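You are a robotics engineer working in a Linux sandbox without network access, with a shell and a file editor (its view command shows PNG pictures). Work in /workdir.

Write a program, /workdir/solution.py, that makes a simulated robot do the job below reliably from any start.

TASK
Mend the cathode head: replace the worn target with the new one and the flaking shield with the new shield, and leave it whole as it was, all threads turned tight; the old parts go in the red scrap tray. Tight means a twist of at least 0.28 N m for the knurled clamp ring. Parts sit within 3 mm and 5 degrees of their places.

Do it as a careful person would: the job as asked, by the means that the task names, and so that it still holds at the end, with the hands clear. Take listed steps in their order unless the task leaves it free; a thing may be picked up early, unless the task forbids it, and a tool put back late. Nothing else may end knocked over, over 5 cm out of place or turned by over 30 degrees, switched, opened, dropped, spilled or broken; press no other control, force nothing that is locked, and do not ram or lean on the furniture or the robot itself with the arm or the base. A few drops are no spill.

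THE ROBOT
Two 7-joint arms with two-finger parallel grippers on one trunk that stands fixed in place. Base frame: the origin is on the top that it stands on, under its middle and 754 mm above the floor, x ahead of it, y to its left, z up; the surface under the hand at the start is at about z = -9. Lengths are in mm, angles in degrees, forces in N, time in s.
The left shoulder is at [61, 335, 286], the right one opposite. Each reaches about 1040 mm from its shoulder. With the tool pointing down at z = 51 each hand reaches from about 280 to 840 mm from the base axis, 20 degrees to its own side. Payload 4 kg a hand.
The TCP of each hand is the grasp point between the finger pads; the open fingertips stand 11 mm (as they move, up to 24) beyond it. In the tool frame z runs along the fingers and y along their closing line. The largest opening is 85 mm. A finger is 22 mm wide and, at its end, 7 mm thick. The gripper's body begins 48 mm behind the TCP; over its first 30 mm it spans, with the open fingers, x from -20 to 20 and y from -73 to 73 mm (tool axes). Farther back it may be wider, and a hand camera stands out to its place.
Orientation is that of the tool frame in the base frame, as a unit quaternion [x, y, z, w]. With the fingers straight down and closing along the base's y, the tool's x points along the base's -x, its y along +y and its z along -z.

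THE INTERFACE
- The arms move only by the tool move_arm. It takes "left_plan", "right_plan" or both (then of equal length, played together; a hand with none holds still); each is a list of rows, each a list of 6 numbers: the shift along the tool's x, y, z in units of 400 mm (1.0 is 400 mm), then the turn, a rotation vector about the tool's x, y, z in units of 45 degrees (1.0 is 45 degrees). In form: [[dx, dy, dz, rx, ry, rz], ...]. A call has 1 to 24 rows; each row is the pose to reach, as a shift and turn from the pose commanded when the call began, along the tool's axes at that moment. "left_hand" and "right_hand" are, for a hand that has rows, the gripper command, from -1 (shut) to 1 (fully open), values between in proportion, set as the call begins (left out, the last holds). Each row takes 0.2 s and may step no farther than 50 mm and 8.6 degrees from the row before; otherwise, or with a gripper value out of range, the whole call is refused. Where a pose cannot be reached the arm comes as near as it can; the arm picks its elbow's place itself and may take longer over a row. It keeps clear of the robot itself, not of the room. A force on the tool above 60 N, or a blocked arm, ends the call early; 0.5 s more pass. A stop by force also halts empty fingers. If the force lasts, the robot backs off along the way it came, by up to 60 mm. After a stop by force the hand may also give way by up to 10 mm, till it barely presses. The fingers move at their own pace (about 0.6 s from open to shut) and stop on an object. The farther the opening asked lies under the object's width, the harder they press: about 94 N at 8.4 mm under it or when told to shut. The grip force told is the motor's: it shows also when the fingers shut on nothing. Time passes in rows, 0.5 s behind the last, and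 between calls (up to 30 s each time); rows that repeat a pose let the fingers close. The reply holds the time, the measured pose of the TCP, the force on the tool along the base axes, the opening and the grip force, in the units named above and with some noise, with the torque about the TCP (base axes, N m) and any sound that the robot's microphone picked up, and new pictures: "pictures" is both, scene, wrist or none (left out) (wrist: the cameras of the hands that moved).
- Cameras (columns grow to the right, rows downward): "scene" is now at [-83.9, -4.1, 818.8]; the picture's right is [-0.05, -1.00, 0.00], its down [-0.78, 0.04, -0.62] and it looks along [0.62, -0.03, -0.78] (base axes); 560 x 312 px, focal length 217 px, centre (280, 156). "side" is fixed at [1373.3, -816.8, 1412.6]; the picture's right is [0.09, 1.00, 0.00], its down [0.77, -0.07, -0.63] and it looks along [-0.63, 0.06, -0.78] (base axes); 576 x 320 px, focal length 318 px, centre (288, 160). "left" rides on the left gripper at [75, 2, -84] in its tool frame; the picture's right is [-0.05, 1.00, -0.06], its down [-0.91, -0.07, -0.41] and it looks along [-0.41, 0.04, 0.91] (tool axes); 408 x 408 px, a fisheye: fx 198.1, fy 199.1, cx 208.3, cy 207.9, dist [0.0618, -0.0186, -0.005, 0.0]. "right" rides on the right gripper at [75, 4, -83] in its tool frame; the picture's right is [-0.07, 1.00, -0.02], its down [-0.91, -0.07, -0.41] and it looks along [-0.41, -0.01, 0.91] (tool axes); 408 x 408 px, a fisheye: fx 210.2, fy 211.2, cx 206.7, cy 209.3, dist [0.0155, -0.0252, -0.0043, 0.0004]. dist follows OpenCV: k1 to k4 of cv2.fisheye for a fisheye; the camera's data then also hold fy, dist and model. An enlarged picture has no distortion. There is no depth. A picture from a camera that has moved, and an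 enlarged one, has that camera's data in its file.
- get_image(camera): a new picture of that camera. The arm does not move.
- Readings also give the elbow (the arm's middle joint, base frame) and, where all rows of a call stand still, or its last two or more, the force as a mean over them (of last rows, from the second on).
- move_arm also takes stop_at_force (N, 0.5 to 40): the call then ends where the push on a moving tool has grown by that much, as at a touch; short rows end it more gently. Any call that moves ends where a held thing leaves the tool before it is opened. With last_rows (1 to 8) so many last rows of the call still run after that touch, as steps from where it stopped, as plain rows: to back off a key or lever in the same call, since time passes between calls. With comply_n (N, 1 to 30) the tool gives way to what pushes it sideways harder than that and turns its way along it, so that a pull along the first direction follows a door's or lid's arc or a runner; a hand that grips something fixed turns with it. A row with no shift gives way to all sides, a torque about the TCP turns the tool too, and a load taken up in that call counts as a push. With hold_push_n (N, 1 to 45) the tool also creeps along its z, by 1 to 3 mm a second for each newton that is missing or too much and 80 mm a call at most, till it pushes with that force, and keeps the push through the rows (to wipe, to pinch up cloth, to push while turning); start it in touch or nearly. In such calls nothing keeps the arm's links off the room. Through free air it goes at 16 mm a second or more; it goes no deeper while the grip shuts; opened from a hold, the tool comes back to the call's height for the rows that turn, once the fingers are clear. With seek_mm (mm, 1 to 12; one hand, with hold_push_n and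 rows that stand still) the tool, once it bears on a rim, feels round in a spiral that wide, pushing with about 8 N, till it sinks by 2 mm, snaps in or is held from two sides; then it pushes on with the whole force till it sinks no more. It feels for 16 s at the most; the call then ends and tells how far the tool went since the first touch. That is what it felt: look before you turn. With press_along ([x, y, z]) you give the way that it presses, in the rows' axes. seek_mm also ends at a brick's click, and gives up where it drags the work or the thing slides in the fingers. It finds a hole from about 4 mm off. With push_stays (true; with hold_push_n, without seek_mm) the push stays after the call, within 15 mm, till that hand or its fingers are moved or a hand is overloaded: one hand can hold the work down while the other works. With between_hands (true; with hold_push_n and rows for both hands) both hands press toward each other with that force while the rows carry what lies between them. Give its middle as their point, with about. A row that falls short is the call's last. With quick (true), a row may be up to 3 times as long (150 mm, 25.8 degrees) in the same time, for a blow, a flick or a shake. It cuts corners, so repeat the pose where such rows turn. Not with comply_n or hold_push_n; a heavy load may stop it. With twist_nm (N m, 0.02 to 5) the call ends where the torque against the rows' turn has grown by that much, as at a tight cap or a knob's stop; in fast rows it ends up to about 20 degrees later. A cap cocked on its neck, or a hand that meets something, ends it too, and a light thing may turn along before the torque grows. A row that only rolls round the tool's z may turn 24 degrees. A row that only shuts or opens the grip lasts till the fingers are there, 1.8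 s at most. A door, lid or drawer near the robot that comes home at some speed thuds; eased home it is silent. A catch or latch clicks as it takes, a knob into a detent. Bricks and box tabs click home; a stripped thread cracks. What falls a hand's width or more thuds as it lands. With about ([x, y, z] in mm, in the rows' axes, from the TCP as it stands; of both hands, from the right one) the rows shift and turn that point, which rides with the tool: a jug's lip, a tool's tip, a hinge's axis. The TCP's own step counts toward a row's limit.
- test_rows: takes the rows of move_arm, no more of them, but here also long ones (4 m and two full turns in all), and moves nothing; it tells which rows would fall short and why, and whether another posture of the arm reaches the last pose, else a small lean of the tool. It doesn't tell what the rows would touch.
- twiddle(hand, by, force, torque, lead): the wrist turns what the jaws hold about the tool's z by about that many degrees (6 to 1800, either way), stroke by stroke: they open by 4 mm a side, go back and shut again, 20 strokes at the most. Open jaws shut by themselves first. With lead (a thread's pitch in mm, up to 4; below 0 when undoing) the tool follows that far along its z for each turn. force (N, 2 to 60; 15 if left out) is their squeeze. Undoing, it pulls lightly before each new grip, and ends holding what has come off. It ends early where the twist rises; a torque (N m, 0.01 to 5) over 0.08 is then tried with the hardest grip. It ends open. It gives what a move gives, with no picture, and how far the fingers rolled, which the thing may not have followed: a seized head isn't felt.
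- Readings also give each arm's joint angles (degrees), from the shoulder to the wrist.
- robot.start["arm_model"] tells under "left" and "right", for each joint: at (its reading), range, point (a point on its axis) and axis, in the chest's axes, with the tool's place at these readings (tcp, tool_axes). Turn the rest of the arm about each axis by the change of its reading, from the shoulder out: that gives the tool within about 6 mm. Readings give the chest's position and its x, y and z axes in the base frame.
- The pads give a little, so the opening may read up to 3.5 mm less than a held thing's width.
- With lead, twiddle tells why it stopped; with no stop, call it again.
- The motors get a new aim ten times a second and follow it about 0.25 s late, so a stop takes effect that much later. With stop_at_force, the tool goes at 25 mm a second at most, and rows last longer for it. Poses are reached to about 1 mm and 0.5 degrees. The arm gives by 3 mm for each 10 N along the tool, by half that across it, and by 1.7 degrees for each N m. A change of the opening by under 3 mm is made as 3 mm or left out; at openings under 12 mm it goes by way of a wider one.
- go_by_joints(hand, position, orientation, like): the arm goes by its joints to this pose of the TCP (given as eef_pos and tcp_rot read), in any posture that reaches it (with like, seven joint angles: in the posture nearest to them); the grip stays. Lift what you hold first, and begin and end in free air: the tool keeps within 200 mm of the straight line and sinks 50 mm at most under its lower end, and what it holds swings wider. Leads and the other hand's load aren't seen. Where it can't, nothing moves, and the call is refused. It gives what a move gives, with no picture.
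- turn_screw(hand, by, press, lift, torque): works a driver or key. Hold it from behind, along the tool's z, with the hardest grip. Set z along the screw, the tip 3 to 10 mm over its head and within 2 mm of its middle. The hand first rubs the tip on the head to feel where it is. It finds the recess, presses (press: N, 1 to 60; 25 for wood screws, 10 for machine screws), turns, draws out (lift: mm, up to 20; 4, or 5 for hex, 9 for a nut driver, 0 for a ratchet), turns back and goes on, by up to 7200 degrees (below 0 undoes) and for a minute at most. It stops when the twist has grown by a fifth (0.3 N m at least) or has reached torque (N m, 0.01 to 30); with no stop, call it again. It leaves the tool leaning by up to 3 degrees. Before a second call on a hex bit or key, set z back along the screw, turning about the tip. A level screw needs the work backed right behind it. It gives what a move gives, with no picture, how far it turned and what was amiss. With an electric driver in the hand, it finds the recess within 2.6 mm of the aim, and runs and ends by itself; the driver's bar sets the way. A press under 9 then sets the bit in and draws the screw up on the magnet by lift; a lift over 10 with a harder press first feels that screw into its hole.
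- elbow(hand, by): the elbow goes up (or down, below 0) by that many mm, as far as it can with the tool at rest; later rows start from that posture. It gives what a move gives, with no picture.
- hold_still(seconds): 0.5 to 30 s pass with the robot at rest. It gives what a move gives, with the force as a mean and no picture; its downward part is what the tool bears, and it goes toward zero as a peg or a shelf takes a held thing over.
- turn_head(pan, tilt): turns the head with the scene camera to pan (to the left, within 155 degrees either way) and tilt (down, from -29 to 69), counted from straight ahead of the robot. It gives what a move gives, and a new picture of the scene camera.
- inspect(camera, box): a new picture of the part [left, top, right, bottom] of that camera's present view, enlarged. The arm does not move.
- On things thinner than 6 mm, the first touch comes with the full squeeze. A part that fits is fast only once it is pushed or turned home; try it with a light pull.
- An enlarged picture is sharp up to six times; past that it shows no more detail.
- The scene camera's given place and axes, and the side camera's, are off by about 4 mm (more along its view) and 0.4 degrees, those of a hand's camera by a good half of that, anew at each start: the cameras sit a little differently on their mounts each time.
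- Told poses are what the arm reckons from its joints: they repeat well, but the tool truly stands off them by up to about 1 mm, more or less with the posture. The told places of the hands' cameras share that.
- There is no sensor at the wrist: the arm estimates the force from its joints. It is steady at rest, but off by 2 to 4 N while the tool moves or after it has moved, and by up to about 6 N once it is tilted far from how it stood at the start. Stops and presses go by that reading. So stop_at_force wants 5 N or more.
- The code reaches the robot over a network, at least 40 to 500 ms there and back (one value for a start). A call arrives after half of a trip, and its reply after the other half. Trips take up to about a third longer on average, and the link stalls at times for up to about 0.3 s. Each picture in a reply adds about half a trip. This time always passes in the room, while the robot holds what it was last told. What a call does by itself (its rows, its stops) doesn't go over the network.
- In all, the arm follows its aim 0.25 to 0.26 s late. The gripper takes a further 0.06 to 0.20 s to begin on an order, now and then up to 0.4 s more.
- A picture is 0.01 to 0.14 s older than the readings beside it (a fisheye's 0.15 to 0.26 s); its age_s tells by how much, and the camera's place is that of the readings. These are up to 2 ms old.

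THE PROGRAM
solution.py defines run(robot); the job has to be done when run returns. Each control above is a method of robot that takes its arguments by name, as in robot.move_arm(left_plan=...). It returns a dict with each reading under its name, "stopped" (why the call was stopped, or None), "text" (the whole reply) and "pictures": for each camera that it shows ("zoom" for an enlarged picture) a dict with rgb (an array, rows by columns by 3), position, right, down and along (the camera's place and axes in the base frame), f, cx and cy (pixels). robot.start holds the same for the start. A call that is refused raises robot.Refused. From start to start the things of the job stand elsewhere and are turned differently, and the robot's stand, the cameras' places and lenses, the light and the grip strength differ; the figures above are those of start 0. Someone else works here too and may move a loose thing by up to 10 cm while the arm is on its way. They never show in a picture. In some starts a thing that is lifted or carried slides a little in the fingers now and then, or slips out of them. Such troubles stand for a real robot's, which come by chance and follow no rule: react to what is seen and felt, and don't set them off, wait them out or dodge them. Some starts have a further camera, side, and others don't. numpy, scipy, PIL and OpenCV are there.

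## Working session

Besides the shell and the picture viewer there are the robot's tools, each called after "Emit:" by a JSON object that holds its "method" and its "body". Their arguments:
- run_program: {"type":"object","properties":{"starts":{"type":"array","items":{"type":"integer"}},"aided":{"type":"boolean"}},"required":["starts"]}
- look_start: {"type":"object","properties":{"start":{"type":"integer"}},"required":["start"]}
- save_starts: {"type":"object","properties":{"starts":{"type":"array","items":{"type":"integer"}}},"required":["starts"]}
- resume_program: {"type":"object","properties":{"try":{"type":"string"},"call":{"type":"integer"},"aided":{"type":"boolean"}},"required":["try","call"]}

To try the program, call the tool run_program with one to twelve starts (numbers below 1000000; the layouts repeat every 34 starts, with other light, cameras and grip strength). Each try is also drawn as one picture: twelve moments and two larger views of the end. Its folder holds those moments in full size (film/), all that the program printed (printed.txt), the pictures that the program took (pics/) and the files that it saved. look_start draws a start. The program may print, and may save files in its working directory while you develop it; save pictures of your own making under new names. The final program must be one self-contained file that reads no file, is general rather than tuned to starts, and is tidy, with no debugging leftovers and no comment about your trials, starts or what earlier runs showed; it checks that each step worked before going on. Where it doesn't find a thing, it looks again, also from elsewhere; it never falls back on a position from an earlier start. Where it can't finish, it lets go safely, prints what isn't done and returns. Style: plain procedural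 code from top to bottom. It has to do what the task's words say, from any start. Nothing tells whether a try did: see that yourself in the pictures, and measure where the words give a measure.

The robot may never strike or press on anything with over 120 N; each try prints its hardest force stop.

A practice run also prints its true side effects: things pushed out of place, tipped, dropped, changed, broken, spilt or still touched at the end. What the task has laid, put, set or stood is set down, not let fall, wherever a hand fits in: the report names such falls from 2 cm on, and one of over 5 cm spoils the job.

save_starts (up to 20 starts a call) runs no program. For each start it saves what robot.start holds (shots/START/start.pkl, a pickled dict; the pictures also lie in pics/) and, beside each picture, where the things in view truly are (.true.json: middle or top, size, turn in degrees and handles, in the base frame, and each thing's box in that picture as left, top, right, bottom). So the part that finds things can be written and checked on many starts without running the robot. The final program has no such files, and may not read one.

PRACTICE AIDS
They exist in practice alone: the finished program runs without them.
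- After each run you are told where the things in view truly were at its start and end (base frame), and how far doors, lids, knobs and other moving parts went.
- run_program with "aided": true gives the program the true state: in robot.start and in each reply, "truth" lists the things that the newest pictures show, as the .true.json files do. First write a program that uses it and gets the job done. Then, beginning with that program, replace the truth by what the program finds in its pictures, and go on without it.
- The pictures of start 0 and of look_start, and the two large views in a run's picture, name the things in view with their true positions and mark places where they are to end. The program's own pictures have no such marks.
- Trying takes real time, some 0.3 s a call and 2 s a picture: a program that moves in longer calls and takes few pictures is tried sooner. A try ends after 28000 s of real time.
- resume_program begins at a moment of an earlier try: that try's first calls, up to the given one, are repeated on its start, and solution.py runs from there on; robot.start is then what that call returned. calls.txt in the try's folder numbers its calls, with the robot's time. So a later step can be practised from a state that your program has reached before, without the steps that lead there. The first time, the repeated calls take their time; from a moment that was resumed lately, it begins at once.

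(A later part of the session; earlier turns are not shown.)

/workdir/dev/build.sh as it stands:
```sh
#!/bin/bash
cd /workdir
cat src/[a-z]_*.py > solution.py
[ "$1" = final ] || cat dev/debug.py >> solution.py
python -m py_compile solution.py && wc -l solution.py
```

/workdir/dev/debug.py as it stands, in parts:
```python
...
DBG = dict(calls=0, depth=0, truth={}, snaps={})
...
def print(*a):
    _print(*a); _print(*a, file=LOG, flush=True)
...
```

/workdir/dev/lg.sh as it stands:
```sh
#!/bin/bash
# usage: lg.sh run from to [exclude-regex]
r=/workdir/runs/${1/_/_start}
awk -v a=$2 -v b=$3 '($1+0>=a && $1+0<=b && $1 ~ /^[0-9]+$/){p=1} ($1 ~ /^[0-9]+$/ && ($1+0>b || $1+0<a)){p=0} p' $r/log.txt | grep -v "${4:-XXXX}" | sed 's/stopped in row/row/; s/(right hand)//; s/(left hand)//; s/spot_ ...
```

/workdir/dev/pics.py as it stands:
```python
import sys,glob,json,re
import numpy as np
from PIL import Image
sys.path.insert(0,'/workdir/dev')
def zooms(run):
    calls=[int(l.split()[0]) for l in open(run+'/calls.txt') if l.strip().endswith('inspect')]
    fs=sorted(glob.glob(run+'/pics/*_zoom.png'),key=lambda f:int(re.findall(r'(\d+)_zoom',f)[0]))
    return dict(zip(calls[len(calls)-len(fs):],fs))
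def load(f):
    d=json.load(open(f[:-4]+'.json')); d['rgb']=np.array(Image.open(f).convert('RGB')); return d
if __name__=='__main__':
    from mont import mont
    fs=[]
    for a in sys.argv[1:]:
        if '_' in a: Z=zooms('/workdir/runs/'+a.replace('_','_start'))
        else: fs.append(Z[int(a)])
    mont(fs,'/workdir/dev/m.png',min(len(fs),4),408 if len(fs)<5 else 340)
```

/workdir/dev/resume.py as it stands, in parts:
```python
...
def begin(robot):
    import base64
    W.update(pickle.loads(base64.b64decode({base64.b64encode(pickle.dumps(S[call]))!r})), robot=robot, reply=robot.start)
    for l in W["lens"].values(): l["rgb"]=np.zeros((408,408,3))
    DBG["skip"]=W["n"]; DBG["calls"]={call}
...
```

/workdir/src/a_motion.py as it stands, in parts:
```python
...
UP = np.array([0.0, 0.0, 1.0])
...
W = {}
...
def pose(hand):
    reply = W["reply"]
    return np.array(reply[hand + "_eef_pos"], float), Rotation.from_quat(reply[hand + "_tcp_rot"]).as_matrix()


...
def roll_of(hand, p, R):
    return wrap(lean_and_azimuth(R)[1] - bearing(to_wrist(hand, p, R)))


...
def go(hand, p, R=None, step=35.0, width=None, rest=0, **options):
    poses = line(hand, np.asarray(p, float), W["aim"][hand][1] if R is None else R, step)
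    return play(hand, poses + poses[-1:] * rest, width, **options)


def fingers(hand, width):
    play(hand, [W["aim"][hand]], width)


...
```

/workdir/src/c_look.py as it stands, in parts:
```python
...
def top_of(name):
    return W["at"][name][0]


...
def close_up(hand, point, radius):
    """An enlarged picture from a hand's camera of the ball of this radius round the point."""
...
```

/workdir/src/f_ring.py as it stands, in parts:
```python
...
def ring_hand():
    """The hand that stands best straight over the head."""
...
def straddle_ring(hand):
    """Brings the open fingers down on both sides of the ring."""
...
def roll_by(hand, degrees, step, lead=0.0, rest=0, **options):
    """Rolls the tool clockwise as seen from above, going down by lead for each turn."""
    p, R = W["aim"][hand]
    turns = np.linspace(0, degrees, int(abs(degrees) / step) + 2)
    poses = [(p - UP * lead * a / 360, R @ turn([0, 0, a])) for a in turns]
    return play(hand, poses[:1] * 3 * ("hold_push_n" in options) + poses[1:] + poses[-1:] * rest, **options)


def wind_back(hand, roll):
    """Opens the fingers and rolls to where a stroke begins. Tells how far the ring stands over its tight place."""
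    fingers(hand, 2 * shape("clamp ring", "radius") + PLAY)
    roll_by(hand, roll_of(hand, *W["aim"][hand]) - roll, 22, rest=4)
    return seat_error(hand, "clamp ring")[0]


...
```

Emit:
{"method": "run_program", "body": {"starts": [0,2,3,6,8,10,14,15,16,17,19,20], "aided": true}}

```text
start 0: the program ran to its end; ended at 567 s after 303 calls; force stops 0; side effects: none; picture: runs/018_start0/film.png
truly, at the start (base frame, mm): cathode head middle [712.0, -75.0, 19.0], turned -6.0 degrees; new target middle [488.0, -87.0, 4.0], turned -89.0 degrees; knurled clamp ring middle [712.0, -75.0, 41.0], turned -6.0 degrees; new shield middle [549.0, -220.0, 13.0], turned -23.0 degrees; worn target middle [712.0, -75.0, 43.0], turned -6.0 degrees; flaking shield middle [712.0, -75.0, 35.0], turned -6.0 degrees; scrap tray top [892.0, -109.0, 3.0], turned 180.0 degrees; blue lab t-shirt middle [205.0, -58.0, 34.0], its own corners (two of the hem, then the upper outer ends) [[299.0, -61.0, -6.0], [192.0, -76.0, -8.0], [300.0, 61.0, 2.0], [267.0, -125.0, -8.0]], the middle of its top edge [99.0, -13.0, -5.0], 12% lying open; sputter leaflet middle [760.0, 205.0, 114.0], turned -7.0 degrees; sputter head kit board middle [714.0, -42.0, -5.0], turned -7.0 degrees
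truly, at the end (base frame, mm): cathode head middle [713.0, -75.0, 19.0], turned -5.0 degrees; new target middle [713.0, -75.0, 43.0], turned -95.0 degrees; knurled clamp ring middle [713.0, -75.0, 41.0], turned -14.0 degrees; new shield middle [713.0, -75.0, 35.0], turned -14.0 degrees; worn target middle [855.0, -131.0, 8.0], turned -58.0 degrees; flaking shield middle [922.0, -97.0, 25.0], turned -12.0 degrees; scrap tray top [893.0, -108.0, 3.0], turned 180.0 degrees
Trying again: the new target is not in the fingers
Trying again: the clamp ring is not seen on the head
Trying again: the clamp ring is not seen on the head
Trying again: the clamp ring is not seen on the head
The head is mended, and the old parts lie in the scrap tray.

start 2: the program ran to its end; ended at 549 s after 282 calls; force stops 0; side effects: none; picture: runs/018_start2/film.png
truly, at the start (base frame, mm): cathode head middle [719.0, 97.0, 20.0], turned -9.0 degrees; new target middle [460.0, 63.0, 5.0], turned -89.0 degrees; knurled clamp ring middle [719.0, 97.0, 41.0], turned -9.0 degrees; new shield middle [531.0, -62.0, 21.0], turned -32.0 degrees; worn target middle [719.0, 97.0, 44.0], turned -9.0 degrees; flaking shield middle [719.0, 97.0, 35.0], turned -9.0 degrees; scrap tray top [921.0, 92.0, 4.0], turned -165.0 degrees; sputter leaflet middle [646.0, 358.0, 118.0], turned 8.0 degrees; sputter head kit board middle [700.0, 104.0, -4.0], turned 9.0 degrees; blue lab t-shirt middle [208.0, -31.0, 36.0], its own corners (two of the hem, then the upper outer ends) [[299.0, -8.0, -4.0], [200.0, -51.0, -6.0], [267.0, 109.0, 4.0], [285.0, -79.0, -7.0]], the middle of its top edge [93.0, -16.0, -3.0], 12% lying open
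truly, at the end (base frame, mm): cathode head middle [721.0, 96.0, 20.0], turned -9.0 degrees; new target middle [721.0, 96.0, 44.0], turned -75.0 degrees; knurled clamp ring middle [721.0, 96.0, 41.0], turned 139.0 degrees; new shield middle [721.0, 96.0, 35.0], turned -12.0 degrees; worn target middle [877.0, 100.0, 9.0], turned -21.0 degrees; flaking shield middle [954.0, 90.0, 25.0], turned -4.0 degrees; scrap tray top [922.0, 92.0, 4.0], turned -165.0 degrees
The head is mended, and the old parts lie in the scrap tray.

start 3: the program ran to its end; ended at 499 s after 262 calls; force stops 0; side effects: none; picture: runs/018_start3/film.png
truly, at the start (base frame, mm): cathode head middle [652.0, 97.0, 20.0], turned 10.0 degrees; new target middle [701.0, -29.0, 4.0], turned 179.0 degrees; knurled clamp ring middle [652.0, 97.0, 43.0], turned 10.0 degrees; new shield middle [575.0, -53.0, 22.0], turned 23.0 degrees; worn target middle [652.0, 97.0, 46.0], turned 10.0 degrees; flaking shield middle [652.0, 97.0, 37.0], turned 10.0 degrees; scrap tray top [866.0, 75.0, 3.0], turned -162.0 degrees; blue lab t-shirt middle [186.0, -28.0, 34.0], its own corners (two of the hem, then the upper outer ends) [[278.0, -8.0, -6.0], [178.0, -49.0, -8.0], [249.0, 110.0, 2.0], [262.0, -79.0, -8.0]], the middle of its top edge [72.0, -11.0, -5.0], 12% lying open; sputter leaflet middle [694.0, 351.0, 117.0], turned 8.0 degrees; sputter head kit board middle [681.0, 94.0, -5.0], turned 7.0 degrees
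truly, at the end (base frame, mm): cathode head middle [653.0, 96.0, 20.0], turned 10.0 degrees; new target middle [653.0, 96.0, 46.0], turned -174.0 degrees; knurled clamp ring middle [653.0, 96.0, 43.0], turned -140.0 degrees; new shield middle [653.0, 96.0, 37.0], turned 38.0 degrees; worn target middle [811.0, 79.0, 8.0], turned -2.0 degrees; flaking shield middle [910.0, 82.0, 26.0], turned 15.0 degrees; scrap tray top [867.0, 75.0, 3.0], turned -162.0 degrees
The head is mended, and the old parts lie in the scrap tray.

start 6: the program ran to its end; ended at 487 s after 249 calls; force stops 0; side effects: none; picture: runs/018_start6/film.png
truly, at the start (base frame, mm): cathode head middle [688.0, 115.0, 23.0], turned -3.0 degrees; new target middle [535.0, 4.0, 8.0], turned 33.0 degrees; knurled clamp ring middle [688.0, 115.0, 44.0], turned -3.0 degrees; new shield middle [479.0, 47.0, 24.0], turned 105.0 degrees; worn target middle [688.0, 115.0, 47.0], turned -3.0 degrees; flaking shield middle [688.0, 115.0, 38.0], turned -3.0 degrees; scrap tray top [867.0, 147.0, 7.0], turned -176.0 degrees; sputter leaflet middle [608.0, 408.0, 135.0], turned 11.0 degrees; blue lab t-shirt middle [179.0, -13.0, 39.0], its own corners (two of the hem, then the upper outer ends) [[269.0, 13.0, -1.0], [172.0, -34.0, -3.0], [233.0, 129.0, 7.0], [258.0, -58.0, -4.0]], the middle of its top edge [64.0, -3.0, 0.0], 12% lying open; sputter head kit board middle [665.0, 141.0, -1.0], turned 11.0 degrees
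truly, at the end (base frame, mm): cathode head middle [688.0, 114.0, 23.0], turned -3.0 degrees; new target middle [688.0, 114.0, 47.0], turned 48.0 degrees; knurled clamp ring middle [688.0, 114.0, 44.0], turned 142.0 degrees; new shield middle [688.0, 114.0, 38.0], turned 120.0 degrees; worn target middle [815.0, 175.0, 12.0], turned 48.0 degrees; flaking shield middle [913.0, 134.0, 29.0], turned 2.0 degrees; scrap tray top [868.0, 148.0, 7.0], turned -177.0 degrees
The head is mended, and the old parts lie in the scrap tray.

start 8: the program ran to its end; ended at 615 s after 295 calls; force stops 0; side effects: none; picture: runs/018_start8/film.png
truly, at the start (base frame, mm): cathode head middle [712.0, 74.0, 22.0], turned -8.0 degrees; new target middle [662.0, -48.0, 6.0], turned -128.0 degrees; new shield middle [482.0, -78.0, 24.0], turned 153.0 degrees; worn target middle [712.0, 74.0, 48.0], turned -8.0 degrees; flaking shield middle [712.0, 74.0, 39.0], turned -8.0 degrees; scrap tray top [899.0, -11.0, 4.0], turned -180.0 degrees; sputter leaflet middle [710.0, 300.0, 126.0], turned 0.0 degrees; blue lab t-shirt middle [184.0, -39.0, 35.0], its own corners (two of the hem, then the upper outer ends) [[278.0, -29.0, -5.0], [174.0, -58.0, -7.0], [263.0, 91.0, 3.0], [254.0, -97.0, -7.0]], the middle of its top edge [73.0, -8.0, -4.0], 12% lying open; sputter head kit board middle [703.0, 30.0, -4.0], turned 2.0 degrees
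truly, at the end (base frame, mm): cathode head middle [713.0, 74.0, 22.0], turned -8.0 degrees; new target middle [713.0, 74.0, 48.0], turned -118.0 degrees; knurled clamp ring middle [713.0, 74.0, 46.0], turned -143.0 degrees; new shield middle [713.0, 74.0, 39.0], turned 171.0 degrees; worn target middle [854.0, 12.0, 10.0], turned 35.0 degrees; flaking shield middle [937.0, -19.0, 28.0], turned -9.0 degrees; scrap tray top [900.0, -11.0, 4.0], turned -180.0 degrees
Trying again: the new target is not in the fingers
The head is mended, and the old parts lie in the scrap tray.

start 10: the program ran to its end; ended at 486 s after 258 calls; force stops 0; side effects: none; picture: runs/018_start10/film.png
truly, at the start (base frame, mm): cathode head middle [735.0, 141.0, 20.0], turned 16.0 degrees; new target middle [530.0, -33.0, 5.0], turned -80.0 degrees; knurled clamp ring middle [735.0, 141.0, 41.0], turned 16.0 degrees; new shield middle [550.0, 62.0, 21.0], turned 151.0 degrees; worn target middle [735.0, 141.0, 44.0], turned 16.0 degrees; flaking shield middle [735.0, 141.0, 35.0], turned 16.0 degrees; scrap tray top [901.0, 180.0, 4.0], turned -154.0 degrees; sputter leaflet middle [628.0, 430.0, 128.0], turned 13.0 degrees; blue lab t-shirt middle [223.0, -6.0, 36.0], its own corners (two of the hem, then the upper outer ends) [[312.0, 25.0, -4.0], [217.0, -26.0, -6.0], [270.0, 139.0, 4.0], [304.0, -47.0, -7.0]], the middle of its top edge [107.0, 0.0, -3.0], 12% lying open; sputter head kit board middle [700.0, 164.0, -4.0], turned 15.0 degrees
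truly, at the end (base frame, mm): cathode head middle [737.0, 140.0, 20.0], turned 16.0 degrees; new target middle [736.0, 140.0, 44.0], turned -59.0 degrees; knurled clamp ring middle [737.0, 140.0, 41.0], turned -62.0 degrees; new shield middle [737.0, 140.0, 35.0], turned 164.0 degrees; worn target middle [854.0, 180.0, 9.0], turned 5.0 degrees; flaking shield middle [938.0, 182.0, 25.0], turned 21.0 degrees; scrap tray top [902.0, 180.0, 4.0], turned -154.0 degrees
The head is mended, and the old parts lie in the scrap tray.

start 14: the program ran to its end; ended at 492 s after 259 calls; force stops 0; side effects: none; picture: runs/018_start14/film.png
truly, at the start (base frame, mm): cathode head middle [675.0, -165.0, 28.0], turned -12.0 degrees; new target middle [461.0, -215.0, 12.0], turned -135.0 degrees; knurled clamp ring middle [675.0, -165.0, 52.0], turned -12.0 degrees; new shield middle [458.0, -144.0, 30.0], turned 75.0 degrees; worn target middle [675.0, -165.0, 54.0], turned -12.0 degrees; flaking shield middle [675.0, -165.0, 45.0], turned -12.0 degrees; scrap tray top [881.0, -202.0, 10.0], turned 173.0 degrees; sputter leaflet middle [743.0, 130.0, 126.0], turned -12.0 degrees; sputter head kit board middle [687.0, -128.0, 2.0], turned -11.0 degrees
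truly, at the end (base frame, mm): cathode head middle [675.0, -165.0, 28.0], turned -12.0 degrees; new target middle [675.0, -164.0, 54.0], turned 179.0 degrees; knurled clamp ring middle [675.0, -165.0, 52.0], turned -32.0 degrees; new shield middle [675.0, -165.0, 45.0], turned 65.0 degrees; worn target middle [832.0, -219.0, 16.0], turned -64.0 degrees; flaking shield middle [920.0, -198.0, 34.0], turned -19.0 degrees; scrap tray top [881.0, -202.0, 10.0], turned 173.0 degrees
The head is mended, and the old parts lie in the scrap tray.

start 15: the program ran to its end; ended at 456 s after 240 calls; force stops 0; side effects: none; picture: runs/018_start15/film.png
truly, at the start (base frame, mm): cathode head middle [306.0, -240.0, 26.0], turned -94.0 degrees; new target middle [308.0, -109.0, 10.0], turned -138.0 degrees; knurled clamp ring middle [306.0, -240.0, 48.0], turned 28.0 degrees; new shield middle [225.0, -124.0, 27.0], turned 158.0 degrees; worn target middle [306.0, -240.0, 50.0], turned -94.0 degrees; flaking shield middle [306.0, -240.0, 42.0], turned -94.0 degrees; scrap tray top [322.0, -411.0, 8.0], turned -80.0 degrees; sputter leaflet middle [621.0, -214.0, 125.0], turned -88.0 degrees; red scrap tray middle [322.0, -411.0, 14.0], turned -80.0 degrees; sputter head kit board middle [358.0, -213.0, 0.0], turned -89.0 degrees
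truly, at the end (base frame, mm): cathode head middle [307.0, -240.0, 26.0], turned -95.0 degrees; new target middle [307.0, -240.0, 50.0], turned -160.0 degrees; knurled clamp ring middle [307.0, -240.0, 48.0], turned -174.0 degrees; new shield middle [307.0, -240.0, 42.0], turned 126.0 degrees; worn target middle [290.0, -370.0, 14.0], turned -141.0 degrees; flaking shield middle [338.0, -444.0, 31.0], turned -137.0 degrees; scrap tray top [322.0, -410.0, 8.0], turned -80.0 degrees
The head is mended, and the old parts lie in the scrap tray.

start 16: the program ran to its end; ended at 681 s after 288 calls; force stops 0; side effects: none; picture: runs/018_start16/film.png
truly, at the start (base frame, mm): cathode head middle [654.0, 79.0, 22.0], turned 9.0 degrees; new target middle [477.0, -104.0, 7.0], turned -84.0 degrees; knurled clamp ring middle [654.0, 79.0, 44.0], turned 9.0 degrees; new shield middle [437.0, -33.0, 24.0], turned -77.0 degrees; worn target middle [654.0, 79.0, 47.0], turned 9.0 degrees; flaking shield middle [654.0, 79.0, 38.0], turned 9.0 degrees; scrap tray top [877.0, 36.0, 5.0], turned -178.0 degrees; sputter leaflet middle [632.0, 328.0, 119.0], turned 6.0 degrees; sputter head kit board middle [665.0, 58.0, -2.0], turned 7.0 degrees; blue lab t-shirt middle [174.0, -33.0, 38.0], its own corners (two of the hem, then the upper outer ends) [[267.0, -17.0, -2.0], [165.0, -53.0, -4.0], [243.0, 103.0, 6.0], [248.0, -86.0, -5.0]], the middle of its top edge [61.0, -10.0, -1.0], 12% lying open
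truly, at the end (base frame, mm): cathode head middle [655.0, 79.0, 22.0], turned 9.0 degrees; new target middle [655.0, 79.0, 47.0], turned -62.0 degrees; knurled clamp ring middle [655.0, 79.0, 44.0], turned -32.0 degrees; new shield middle [655.0, 79.0, 38.0], turned -56.0 degrees; worn target middle [836.0, 57.0, 11.0], turned 58.0 degrees; flaking shield middle [907.0, 28.0, 28.0], turned 12.0 degrees; scrap tray top [878.0, 36.0, 5.0], turned -178.0 degrees
The clamp ring is down, but its last twist could not be confirmed.
The head is mended, and the old parts lie in the scrap tray.

start 17: the program ran to its end; ended at 487 s after 271 calls; force stops 0; side effects: none; picture: runs/018_start17/film.png
truly, at the start (base frame, mm): cathode head middle [665.0, 88.0, 22.0], turned -26.0 degrees; new target middle [571.0, -10.0, 7.0], turned -33.0 degrees; knurled clamp ring middle [665.0, 88.0, 44.0], turned -172.0 degrees; new shield middle [472.0, -64.0, 23.0], turned -74.0 degrees; worn target middle [665.0, 88.0, 46.0], turned -26.0 degrees; flaking shield middle [665.0, 88.0, 37.0], turned -26.0 degrees; scrap tray top [886.0, 63.0, 6.0], turned -5.0 degrees; sputter leaflet middle [667.0, 339.0, 127.0], turned 4.0 degrees; blue lab t-shirt middle [187.0, -21.0, 38.0], its own corners (two of the hem, then the upper outer ends) [[280.0, -6.0, -2.0], [178.0, -41.0, -4.0], [257.0, 113.0, 6.0], [260.0, -76.0, -5.0]], the middle of its top edge [74.0, 2.0, -1.0], 12% lying open; sputter head kit board middle [690.0, 79.0, -2.0], turned 5.0 degrees
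truly, at the end (base frame, mm): cathode head middle [666.0, 87.0, 22.0], turned -26.0 degrees; new target middle [666.0, 87.0, 46.0], turned -21.0 degrees; knurled clamp ring middle [666.0, 87.0, 44.0], turned -33.0 degrees; new shield middle [666.0, 87.0, 37.0], turned -52.0 degrees; worn target middle [837.0, 80.0, 11.0], turned -8.0 degrees; flaking shield middle [923.0, 60.0, 28.0], turned -22.0 degrees; scrap tray top [886.0, 63.0, 6.0], turned -5.0 degrees
The head is mended, and the old parts lie in the scrap tray.

start 19: the program ran to its end; ended at 521 s after 268 calls; force stops 0; side effects: none; picture: runs/018_start19/film.png
truly, at the start (base frame, mm): cathode head middle [662.0, -70.0, 19.0], turned -5.0 degrees; new target middle [612.0, -162.0, 4.0], turned -27.0 degrees; knurled clamp ring middle [662.0, -70.0, 41.0], turned -5.0 degrees; new shield middle [561.0, -257.0, 18.0], turned -70.0 degrees; worn target middle [662.0, -70.0, 43.0], turned -5.0 degrees; flaking shield middle [662.0, -70.0, 35.0], turned -5.0 degrees; scrap tray top [850.0, -184.0, 2.0], turned 170.0 degrees; sputter leaflet middle [729.0, 146.0, 116.0], turned -11.0 degrees; sputter head kit board middle [642.0, -105.0, -5.0], turned -9.0 degrees
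truly, at the end (base frame, mm): cathode head middle [664.0, -71.0, 19.0], turned -5.0 degrees; new target middle [664.0, -70.0, 43.0], turned -35.0 degrees; knurled clamp ring middle [664.0, -71.0, 41.0], turned 38.0 degrees; new shield middle [664.0, -71.0, 35.0], turned -57.0 degrees; worn target middle [804.0, -201.0, 8.0], turned 12.0 degrees; flaking shield middle [884.0, -175.0, 24.0], turned -17.0 degrees; scrap tray top [851.0, -184.0, 2.0], turned 170.0 degrees
The head is mended, and the old parts lie in the scrap tray.

start 20: the program ran to its end; ended at 542 s after 271 calls; force stops 0; side effects: none; picture: runs/018_start20/film.png
truly, at the start (base frame, mm): cathode head middle [696.0, 37.0, 25.0], turned -23.0 degrees; new target middle [601.0, -122.0, 10.0], turned -116.0 degrees; knurled clamp ring middle [696.0, 37.0, 45.0], turned -23.0 degrees; new shield middle [458.0, -99.0, 26.0], turned 13.0 degrees; worn target middle [696.0, 37.0, 48.0], turned -23.0 degrees; flaking shield middle [696.0, 37.0, 39.0], turned -23.0 degrees; scrap tray top [887.0, -77.0, 9.0], turned 0.0 degrees; sputter leaflet middle [684.0, 267.0, 136.0], turned -2.0 degrees; blue lab t-shirt middle [180.0, -45.0, 41.0], its own corners (two of the hem, then the upper outer ends) [[274.0, -40.0, 1.0], [169.0, -63.0, -1.0], [265.0, 81.0, 10.0], [247.0, -107.0, -1.0]], the middle of its top edge [71.0, -9.0, 3.0], 12% lying open; sputter head kit board middle [691.0, -6.0, 2.0], turned -2.0 degrees
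truly, at the end (base frame, mm): cathode head middle [698.0, 37.0, 25.0], turned -23.0 degrees; new target middle [698.0, 37.0, 48.0], turned -102.0 degrees; knurled clamp ring middle [698.0, 37.0, 45.0], turned -49.0 degrees; new shield middle [698.0, 37.0, 39.0], turned 36.0 degrees; worn target middle [844.0, -58.0, 15.0], turned -39.0 degrees; flaking shield middle [922.0, -89.0, 30.0], turned -24.0 degrees; scrap tray top [887.0, -78.0, 9.0], turned 0.0 degrees
The head is mended, and the old parts lie in the scrap tray.
```

```bash
cd /workdir && grep -n "> mount\|> scrap\|Trying\|END\|> tighten\|> snap\|> take" runs/018_start0/log.txt runs/018_start16/log.txt | cut -d: -f3- | cut -c1-100
```

```text
  26    69  > scrap flaking shield
  53   116  > take_ring_off
 111   235  > scrap worn target
 136   275  > mount new target 1.00
Trying again: the new target is not in the fingers
 145   289  > mount new target 1.00
 164   317  > mount clamp ring 5.00
 182   346  > tighten_ring
Trying again: the clamp ring is not seen on the head
 196   367  > tighten_ring
Trying again: the clamp ring is not seen on the head
 205   382  > tighten_ring
Trying again: the clamp ring is not seen on the head
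 214   398  > tighten_ring
 260   498  > mount new shield 4.00
 282   538  > snap_shield
 292   553  > scrap flaking shield
 297   559  > scrap worn target
 303   567  END cpu 28
  26    81  > scrap flaking shield
  53   140  > take_ring_off
 117   296  > scrap worn target
 142   346  > mount new target 1.00
 160   380  > mount clamp ring 5.00
 178   417  > tighten_ring
 247   598  > mount new shield 4.00
 268   645  > snap_shield
 277   661  > scrap flaking shield
 282   669  > scrap worn target
 288   681  END cpu 30
```

```bash
cd /workdir && W=200 dev/lg.sh 018_0 180 260 "right_han"; echo;  W=200 dev/lg.sh 018_0 282 292; echo; W=200 dev/lg.sh 018_16 178 247 "right_han\|left_han\| head \["; python dev/pics.py 018_0 182 196 205 214
```

```text
 182 346 head [712.24 -75.36 12.25] 14 -> True [712.29 -75.25 12.03] tilt 0.1 q [1.0] TRUE [712.0, -75.0] [-1.0, 40.0] tilt 0 yaw -5.0
 182 346 seat_error right clamp ring -> (2.90,0.16,0.36) 
 182 346 > tighten_ring
 183 346 head [712.29 -75.25 12.03] 12 -> True [712.28 -75.26 12.15] tilt 0.1 q [1.0] TRUE [712.0, -75.0] [-1.0, 40.0] tilt 0 yaw -5.0
 185 349 head [712.28 -75.26 12.15] 14 -> True [712.23 -75.35 12.36] tilt 0.0 q [1.0] TRUE [712.0, -75.0] [-1.0, 40.0] tilt 0 yaw -5.0
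 185 349 seat_error right clamp ring -> (2.69,0.05,0.14) 
 187 350 move {'stop_at_f': '8'} [712.6, -75.6, 60.3] R(az21,lean0.2) F [-2.8, 0.6, -1.6] T -0.02 w 62.4 g 0.1 
 190 357 head [712.23 -75.35 12.36] 14 -> True [712.38 -75.07 12.34] tilt 0.1 q [0.67] TRUE [712.0, -75.0] [-1.0, 40.0] tilt 0 yaw -5.0
 190 357 seat_error right clamp ring -> (1.79,0.40,4.95) 
 193 359 move {'hold_push': '10', 'twist_nm': '0.35'} [712.6, -74.5, 59.0] R(az87,lean0.2) F [-1.0, 2.5, 0.1] T 0.07 w 48.7 g 35.3 row 9 : TWIST
 196 367 head [712.38 -75.07 12.34] 14 -> True [712.4 -75.36 12.32] tilt 0.1 q [0.66] TRUE [712.0, -75.0] [-1.0, 40.0] tilt 0 yaw -5.0
Trying again: the clamp ring is not seen on the head
 196 367 > tighten_ring
 197 367 head [712.4 -75.36 12.32] 12 -> True [712.39 -75.34 12.27] tilt 0.1 q [0.66] TRUE [712.0, -75.0] [-1.0, 40.0] tilt 0 yaw -5.0
 200 374 head [712.39 -75.34 12.27] 14 -> True [712.15 -75.01 12.36] tilt 0.0 q [1.0] TRUE [712.0, -75.0] [-1.0, 40.0] tilt 0 yaw -5.0
 200 374 seat_error right clamp ring -> (2.62,0.16,0.16) 
 202 376 move {'stop_at_f': '8'} [712.2, -74.1, 60.0] R(az21,lean0.2) F [-3.1, 1.5, 1.5] T 0.3 w 62.4 g 0.0 
 205 382 head [712.15 -75.01 12.36] 14 -> True [712.12 -75.19 12.18] tilt 0.1 q [0.67] TRUE [712.0, -75.0] [-1.0, 40.0] tilt 0 yaw -5.0
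Trying again: the clamp ring is not seen on the head
 205 382 > tighten_ring
 206 382 head [712.12 -75.19 12.18] 12 -> True [712.14 -75.22 12.27] tilt 0.1 q [0.66] TRUE [712.0, -75.0] [-1.0, 40.0] tilt 0 yaw -5.0
 209 390 head [712.14 -75.22 12.27] 14 -> True [712.22 -75.19 12.09] tilt 0.0 q [1.0] TRUE [712.0, -75.0] [-1.0, 40.0] tilt 0 yaw -5.0
 209 390 seat_error right clamp ring -> (2.73,0.17,0.38) 
 211 391 move {'stop_at_f': '8'} [713.3, -75.2, 59.0] R(az21,lean0.2) F [-1.9, 2.2, 0.8] T 0.23 w 62.4 g 0.1 
 214 398 head [712.22 -75.19 12.09] 14 -> True [712.53 -75.59 12.17] tilt 0.1 q [0.67] TRUE [712.0, -75.0] [-1.0, 40.0] tilt 0 yaw -5.0
Trying again: the clamp ring is not seen on the head
 214 398 > tighten_ring
 215 398 head [712.53 -75.59 12.17] 12 -> True [712.43 -75.62 12.09] tilt 0.1 q [0.67] TRUE [712.0, -75.0] [-1.0, 40.0] tilt 0 yaw -5.0
 218 405 head [712.43 -75.62 12.09] 14 -> True [712.26 -75.23 12.19] tilt 0.0 q [1.0] TRUE [712.0, -75.0] [-1.0, 40.0] tilt 0 yaw -5.0
 218 405 seat_error right clamp ring -> (2.82,0.22,0.47) 
 220 406 move {'stop_at_f': '8'} [712.1, -76.0, 60.3] R(az21,lean0.3) F [-1.4, 2.4, 0.2] T 0.09 w 62.4 g 0.1 
 223 413 head [712.26 -75.23 12.19] 14 -> True [712.4 -75.08 12.15] tilt 0.1 q [0.67] TRUE [712.0, -75.0] [-1.0, 40.0] tilt 0 yaw -5.0
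 223 413 seat_error right clamp ring -> (1.67,0.35,4.87) 
 226 415 move {'hold_push': '10', 'twist_nm': '0.35'} [712.6, -74.7, 58.0] R(az-111,lean0.1) F [-5.3, -0.4, 10.8] T 0.18 w 49.2 g 39.9 
 229 431 head [712.4 -75.08 12.15] 14 -> True [712.29 -75.55 12.09] tilt 0.1 q [0.64] TRUE [712.0, -75.0] [-1.0, 40.0] tilt 0 yaw -5.0
 229 431 seat_error right clamp ring -> (1.73,0.04,0.16) 
 232 433 move {'hold_push': '10', 'twist_nm': '0.35'} [712.9, -74.6, 57.9] R(az-111,lean0.3) F [-6.9, 0.5, 9.4] T 0.27 w 49.2 g 38.2 
 235 449 head [712.29 -75.55 12.09] 14 -> True [712.57 -75.13 12.27] tilt 0.2 q [0.65] TRUE [713.0, -75.0] [-1.0, 40.0] tilt 0 yaw -5.0
 235 449 seat_error right clamp ring -> (1.00,0.04,0.23) 
 238 451 move {'hold_push': '10', 'twist_nm': '0.35'} [712.5, -75.1, 58.3] R(az-110,lean0.2) F [-6.5, 1.4, 10.3] T 0.18 w 48.7 g 34.7 
 241 467 head [712.57 -75.13 12.27] 14 -> True [712.74 -75.16 12.2 ] tilt 0.1 q [0.64] TRUE [713.0, -75.0] [-1.0, 40.0] tilt 0 yaw -5.0
 241 467 seat_error right clamp ring -> (0.22,0.13,0.09) 
 244 469 move {'hold_push': '10', 'twist_nm': '0.35'} [712.5, -75.2, 57.7] R(az52,lean0.1) F [-3.3, 2.6, -0.5] T 0.01 w 49.2 g 39.0 row 12 : TWIST
 247 479 head [712.74 -75.16 12.2 ] 14 -> True [712.79 -75.23 12.13] tilt 0.1 q [0.66] TRUE [713.0, -75.0] [-1.0, 40.0] tilt 0 yaw -5.0
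 247 479 seat_error right clamp ring -> (0.03,0.04,0.10) 
 250 481 move {'hold_push': '20', 'twist_nm': '0.65'} [713.8, -75.7, 57.7] R(az140,lean0.2) F [-0.1, 3.7, 1.0] T 0.13 w 48.7 g 93.8 row 20 : TWIST
 253 489 head [712.79 -75.23 12.13] 14 -> True [712.67 -75.19 12.31] tilt 0.1 q [0.68] TRUE [713.0, -75.0] [-1.0, 40.0] tilt 0 yaw -5.0
 253 489 seat_error right clamp ring -> (0.01,0.05,0.06) 
 256 491 move {'hold_push': '20', 'twist_nm': '0.65'} [713.0, -75.0, 56.9] R(az153,lean0.2) F [-0.1, 3.8, 0.2] T 0.18 w 48.7 g 93.8 row 6 : TWIST
 259 496 head [712.67 -75.19 12.31] 14 -> True [712.7 -75.3 12.34] tilt 0.1 q [0.67] TRUE [713.0, -75.0] [-1.0, 40.0] tilt 0 yaw -5.0
 259 496 seat_error right clamp ring -> (0.00,0.04,0.03) 
 260 498 > mount new shield 4.00
 260 498 > sight right new shield

 282 538 head [712.54 -75.25 12.34] 14 -> True [712.46 -75.19 12.23] tilt 0.0 q [0.83] TRUE [713.0, -75.0] [-1.0, 40.0] tilt 0 yaw -5.0
 282 538 seat_error right new shield -> (1.49,0.43,0.27) 
 282 538 > snap_shield
 283 538 head [712.46 -75.19 12.23] 12 -> True [712.47 -75.17 12.34] tilt 0.1 q [0.82] TRUE [713.0, -75.0] [-1.0, 40.0] tilt 0 yaw -5.0
 285 540 head [712.47 -75.17 12.34] 14 -> True [712.48 -75.02 12.39] tilt 0.1 q [0.83] TRUE [713.0, -75.0] [-1.0, 40.0] tilt 0 yaw -5.0
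 285 540 seat_error right new shield -> (1.42,0.38,0.21) 
 287 542 move {'stop_at_f': '6'} [713.0, -75.4, 79.8] R(az21,lean0.2) F [-2.1, 2.2, 4.4] T 0.35 w 42.7 g 0.8 row 7 : FORCE
 288 544 move {'hold_push': '24'} [713.9, -74.4, 79.1] R(az22,lean0.6) F [-11.5, -3.0, 24.2] T 0.32 w 43.7 g 5.0 
 289 547 move {'hold_push': '45'} [714.3, -75.0, 78.2] R(az21,lean0.2) F [-20.6, -4.8, 44.6] T 0.32 w 43.2 g 10.9 heard: snap
 292 553 head [712.48 -75.02 12.39] 14 -> True [712.5 -74.92 12.31] tilt 0.1 q [0.76] TRUE [713.0, -75.0] [-1.0, 40.0] tilt 0 yaw -5.0
 292 553 seat_error right new shield -> (0.14,0.03,0.26) 
 292 553 > scrap flaking shield

 178 417 seat_error left clamp ring -> (3.70,0.17,0.28) 
 178 417 > tighten_ring
 181 420 seat_error left clamp ring -> (3.66,0.15,0.21) 
 183 423 move {'stop_at_f': '8'} [655.0, 79.7, 63.2] R(az-23,lean0.4) F [0.6, 0.7, -0.4] T -0.02 w 62.7 g 0.2 
 186 430 seat_error left clamp ring -> (3.58,0.13,0.17) 
 189 433 move {'hold_push': '10', 'twist_nm': '0.35'} [653.8, 79.6, 62.5] R(az-155,lean0.3) F [-3.1, 4.6, 7.6] T 0.08 w 49.2 g 18.4 
 192 449 seat_error left clamp ring -> (2.83,0.13,0.13) 
 195 453 move {'hold_push': '10', 'twist_nm': '0.35'} [654.1, 79.4, 60.7] R(az-155,lean0.2) F [-3.6, 4.8, 8.9] T 0.09 w 49.2 g 18.5 
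 198 474 seat_error left clamp ring -> (2.14,0.11,0.06) 
 201 477 move {'hold_push': '10', 'twist_nm': '0.35'} [653.9, 79.3, 61.0] R(az-155,lean0.2) F [-3.9, 2.0, 8.0] T 0.03 w 49.2 g 18.6 
 204 494 seat_error left clamp ring -> (1.48,0.19,0.10) 
 207 497 move {'hold_push': '10', 'twist_nm': '0.35'} [654.3, 79.4, 59.3] R(az-155,lean0.2) F [-4.4, 5.4, 8.2] T 0.05 w 49.5 g 18.8 
 210 518 seat_error left clamp ring -> (0.67,0.17,0.09) 
 213 522 move {'hold_push': '10', 'twist_nm': '0.35'} [654.7, 79.2, 59.7] R(az-73,lean0.5) F [-0.6, -0.5, 2.4] T -0.3 w 48.9 g 18.3 row 18 : TWIST
 216 538 seat_error left clamp ring -> (0.30,0.20,0.26) 
 219 541 move {'hold_push': '20', 'twist_nm': '0.65'} [654.8, 79.8, 58.9] R(az90,lean0.4) F [-6.9, 1.2, 20.4] T 0.42 w 48.9 g 30.3 
 222 552 seat_error left clamp ring -> (0.10,0.08,0.14) 
 225 556 move {'hold_push': '20', 'twist_nm': '0.65'} [655.2, 78.4, 59.5] R(az103,lean0.5) F [2.8, 1.8, 1.5] T -0.26 w 49.2 g 30.6 row 12 : TWIST
 228 563 seat_error left clamp ring -> (0.27,0.18,0.31) 
 231 567 move {'hold_push': '20', 'twist_nm': '0.65'} [655.2, 78.7, 57.4] R(az104,lean0.3) F [3.0, 1.7, -1.0] T 0.02 w 49.2 g 30.6 row 11 : TWIST
 234 574 seat_error left clamp ring -> (0.31,0.26,0.33) 
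 237 578 move {'hold_push': '20', 'twist_nm': '0.65'} [655.2, 79.1, 56.9] R(az104,lean0.4) F [0.7, 1.4, 3.4] T -0.06 w 49.2 g 30.2 row 10 : TWIST
 240 585 seat_error left clamp ring -> (0.25,0.22,0.27) 
 243 588 move {'hold_push': '20', 'twist_nm': '0.65'} [655.1, 78.1, 56.7] R(az104,lean0.4) F [0.5, 3.8, 1.9] T -0.04 w 49.2 g 30.7 row 11 : TWIST
 246 595 seat_error left clamp ring -> (0.28,0.28,0.27) 
The clamp ring is down, but its last twist could not be confirmed.
 247 598 > mount new shield 4.00
 247 598 > sight left new shield
```

View /workdir/dev/m.png

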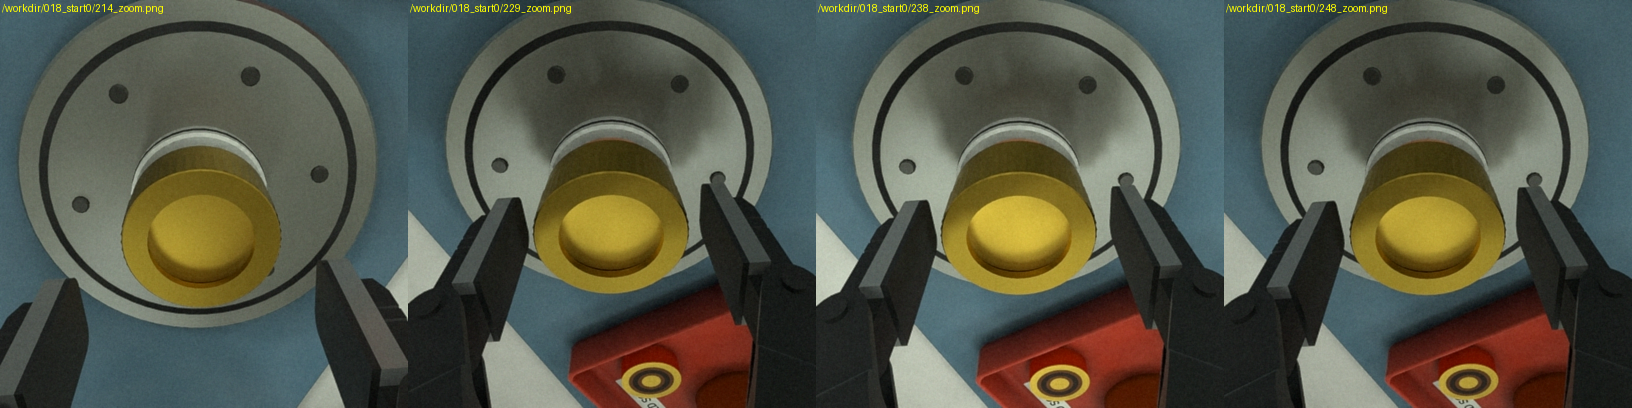

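```bash
cd /workdir && cat dev/resume.py; for d in runs/018_*; do echo $d $(grep "'twist_nm': '0.65'" $d/log.txt | sed 's/.*R(az\([-0-9]*\).* T \([-0-9.]*\) w .* g \([0-9.]*\) *\(stopped in row \([0-9]*\)\)\?.*/[az\1 T\2 g\3 r\5]/') "| run T:" $(grep "'twist_nm': '0.35'" $d/log.txt | grep -v stopped | sed 's/.* T \([-0-9.]*\) w.*/\1/'); done; grep -h "sound\|heard" runs/01[678]*/log.txt | sed 's/.*heard/heard/' | sort | uniq -c
```

```text
import sys,pickle,base64,os
run,call=sys.argv[1],int(sys.argv[2])
S=pickle.load(open(f'/workdir/runs/{run}/snaps.pkl','rb'))
if call not in S: print({k:v['n'] for k,v in S.items()}); sys.exit()
os.system('/workdir/dev/build.sh')
open('/workdir/solution.py','a').write(f'''
def begin(robot):
    import base64
    W.update(pickle.loads(base64.b64decode({base64.b64encode(pickle.dumps(S[call]))!r})), robot=robot, reply=robot.start)
    for l in W["lens"].values(): l["rgb"]=np.zeros((408,408,3))
    DBG["skip"]=W["n"]; DBG["calls"]={call}
'''+(open(sys.argv[3]).read() if len(sys.argv)>3 else ''))
runs/018_start0 [az140 T0.13 g93.8 r20] [az153 T0.18 g93.8 r6] | run T: 0.18 0.27 0.18
runs/018_start10 [az111 T-0.06 g61.8 r11] [az116 T0.03 g61.9 r6] | run T: 0.06 0.09 0.0
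runs/018_start14 [az136 T-0.06 g46.8 r18] [az139 T-0.09 g46.5 r14] [az146 T-0.2 g47.0 r7] | run T: 0.09 0.03 0.23
runs/018_start15 [az151 T0.18 g85.5 r8] | run T: 0.16 0.05 -0.02
runs/018_start16 [az90 T0.42 g30.3 r] [az103 T-0.26 g30.6 r12] [az104 T0.02 g30.6 r11] [az104 T-0.06 g30.2 r10] [az104 T-0.04 g30.7 r11] | run T: 0.08 0.09 0.03 0.05
runs/018_start17 [az105 T0.09 g67.7 r12] [az110 T0.06 g67.6 r6] | run T: 0.05 0.01 0.03 -0.01
runs/018_start19 [az151 T-0.12 g69.4 r11] | run T: -0.11 -0.23 -0.19 -0.04
runs/018_start2 [az93 T0.08 g63.5 r] [az92 T0.16 g62.7 r] [az93 T0.3 g62.6 r] [az93 T0.29 g62.3 r] [az111 T0.2 g63.0 r7] | run T: 0.08 0.05 0.12 0.21
runs/018_start20 [az95 T-0.22 g47.4 r19] [az104 T0.05 g46.9 r9] | run T: 0.02 0.07 -0.04 0.05
runs/018_start3 [az91 T0.21 g59.1 r] [az107 T0.05 g58.7 r9] | run T: 0.09 0.05 0.16 0.04
runs/018_start6 [az94 T0.13 g68.8 r] [az112 T0.01 g68.2 r7] | run T: -0.2 0.05 -0.24
runs/018_start8 [az101 T0.16 g79.6 r16] [az110 T0.13 g80.4 r6] | run T: 0.16 0.15 0.12 0.13
     20 heard: pop
     19 heard: snap
```

```bash
cd /workdir && cat > dev/x_twist.py <<'E'

def _run(robot):
    begin(robot)
    hand = ring_hand()
    straddle_ring(hand)
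    def show(tag):
        T = W["reply"][hand + "_torque"][2]; F = W["reply"][hand + "_wrist_force"]
        close_up(hand, top_of("head"), 40)
        t = DBG["truth"]
        print(tag, "roll %.1f" % roll_of(hand, *pose(hand)), "z %.1f" % pose(hand)[0][2], "T", T, "F", F, "ring", t["knurled clamp ring"]["yaw"], "head", t["cathode head"]["yaw"], W["heard"])
    W["heard"] = ""
    wind_back(hand, 60); show("back")
    roll_by(hand, 6, 2); show("pre")
    roll_by(hand, 6, 2); show("pre")
    fingers(hand, 0); show("shut")
    go(hand, W["aim"][hand][0] - 4 * UP); show("push")
    for k in range(14):
        roll_by(hand, 1.5, 1.6); show("turn")
        if W["reply"][hand + "_torque"][2] > 1.0: break
    fingers(hand, 62); show("open")
    go(hand, W["aim"][hand][0] + 38 * UP, step=10)
E
python dev/resume.py 018_start2 0; python dev/resume.py 018_start16 0
```

```text
1270 solution.py
1270 solution.py
```

```bash
cd /workdir && python dev/resume.py 018_start2 -1; python dev/resume.py 018_start0 -1; python dev/resume.py 018_start16 247 dev/x_twist.py; sed -n 245,249p runs/018_start16/calls.txt
```

```text
{0: 1, 11: 2, 26: 3, 54: 4, 112: 5, 137: 6, 155: 7, 173: 8, 242: 9, 262: 10, 271: 11, 276: 12}
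{0: 1, 11: 2, 26: 3, 53: 4, 111: 5, 136: 6, 164: 7, 182: 8, 260: 9, 282: 10, 292: 11, 297: 12}
1270 solution.py
245 595.3 s move_arm
246 595.8 s inspect
247 597.9 s move_arm
248 599.0 s move_arm
249 604.8 s move_arm
```

Emit:
{"method": "resume_program", "body": {"try": "018_start16", "call": 247, "aided": true}}

```text
start 16: the program ran to its end; ended at 657 s after 49 calls; force stops 0; side effects: none; picture: runs/019_start16/film.png
truly, at the start (base frame, mm): cathode head middle [654.0, 79.0, 22.0], turned 9.0 degrees; new target middle [477.0, -104.0, 7.0], turned -84.0 degrees; knurled clamp ring middle [654.0, 79.0, 44.0], turned 9.0 degrees; new shield middle [437.0, -33.0, 24.0], turned -77.0 degrees; worn target middle [654.0, 79.0, 47.0], turned 9.0 degrees; flaking shield middle [654.0, 79.0, 38.0], turned 9.0 degrees; scrap tray top [877.0, 36.0, 5.0], turned -178.0 degrees; sputter leaflet middle [632.0, 328.0, 119.0], turned 6.0 degrees; sputter head kit board middle [665.0, 58.0, -2.0], turned 7.0 degrees; blue lab t-shirt middle [174.0, -33.0, 38.0], its own corners (two of the hem, then the upper outer ends) [[267.0, -17.0, -2.0], [165.0, -53.0, -4.0], [243.0, 103.0, 6.0], [248.0, -86.0, -5.0]], the middle of its top edge [61.0, -10.0, -1.0], 12% lying open
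truly, at the end (base frame, mm): cathode head middle [655.0, 79.0, 22.0], turned 9.0 degrees; new target middle [655.0, 79.0, 47.0], turned -62.0 degrees; knurled clamp ring middle [655.0, 79.0, 44.0], turned -32.0 degrees; new shield middle [438.0, -33.0, 24.0], turned -77.0 degrees; worn target middle [836.0, 57.0, 11.0], turned 58.0 degrees; flaking shield middle [907.0, 28.0, 28.0], turned 12.0 degrees; scrap tray top [878.0, 36.0, 5.0], turned -178.0 degrees; sputter head kit board middle [666.0, 57.0, -2.0], turned 7.0 degrees; sputter leaflet middle [632.0, 328.0, 119.0], turned 6.0 degrees; red scrap tray middle [878.0, 36.0, 11.0], turned -178.0 degrees
back roll 59.9 z 60.3 T -0.13 F [1.1, -0.4, -1.5] ring -32.0 head 9.0 
pre roll 54.0 z 59.9 T -0.15 F [-1.1, 1.9, -0.7] ring -32.0 head 9.0 
pre roll 48.1 z 60.0 T -0.15 F [0.0, 2.1, -2.0] ring -32.0 head 9.0 
shut roll 48.1 z 59.8 T -0.17 F [0.0, 2.1, -1.8] ring -32.0 head 9.0 
push roll 48.1 z 59.8 T -0.15 F [-2.4, 2.9, 4.2] ring -32.0 head 9.0 
turn roll 47.7 z 59.8 T 0.46 F [-1.7, 2.4, 4.6] ring -32.0 head 9.0 
turn roll 45.9 z 59.5 T 0.46 F [-1.7, 1.7, 4.1] ring -32.0 head 9.0 
turn roll 44.5 z 59.4 T 0.51 F [-2.3, 1.8, 4.1] ring -32.0 head 9.0 
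turn roll 43.3 z 59.3 T 0.49 F [0.5, 0.6, 4.4] ring -32.0 head 9.0 
turn roll 41.4 z 59.2 T 0.39 F [-2.7, 0.9, 3.5] ring -32.0 head 9.0 
turn roll 40.1 z 59.1 T 0.35 F [-0.1, 1.0, 2.9] ring -32.0 head 9.0 
turn roll 38.6 z 59.0 T 0.44 F [2.1, 0.9, 3.2] ring -32.0 head 9.0 
turn roll 37.0 z 59.1 T 0.56 F [2.2, 0.4, 4.6] ring -32.0 head 9.0 
turn roll 35.6 z 59.0 T 0.64 F [2.1, -0.4, 3.7] ring -32.0 head 9.0 
turn roll 34.3 z 58.9 T 0.68 F [0.4, 0.3, 3.2] ring -32.0 head 9.0 
turn roll 32.9 z 58.9 T 0.65 F [0.2, 1.5, 2.9] ring -32.0 head 9.0 
turn roll 31.1 z 58.8 T 0.66 F [1.4, -0.4, 3.3] ring -32.0 head 9.0 
turn roll 29.7 z 58.7 T 0.53 F [2.6, -0.6, 1.5] ring -32.0 head 9.0 
turn roll 28.3 z 58.6 T 0.51 F [2.2, -0.7, 3.7] ring -32.0 head 9.0 
open roll 27.2 z 56.7 T -0.04 F [-0.7, 1.4, 0.0] ring -32.0 head 9.0
```

```bash
cd /workdir && sed -i 's/> 1.0: break/> 1.9: break/; s/; show("pre")//; s/- 4 \* UP/- 1 * UP/' dev/x_twist.py && python dev/resume.py 018_start2 242 dev/x_twist.py
```

```text
1270 solution.py
```

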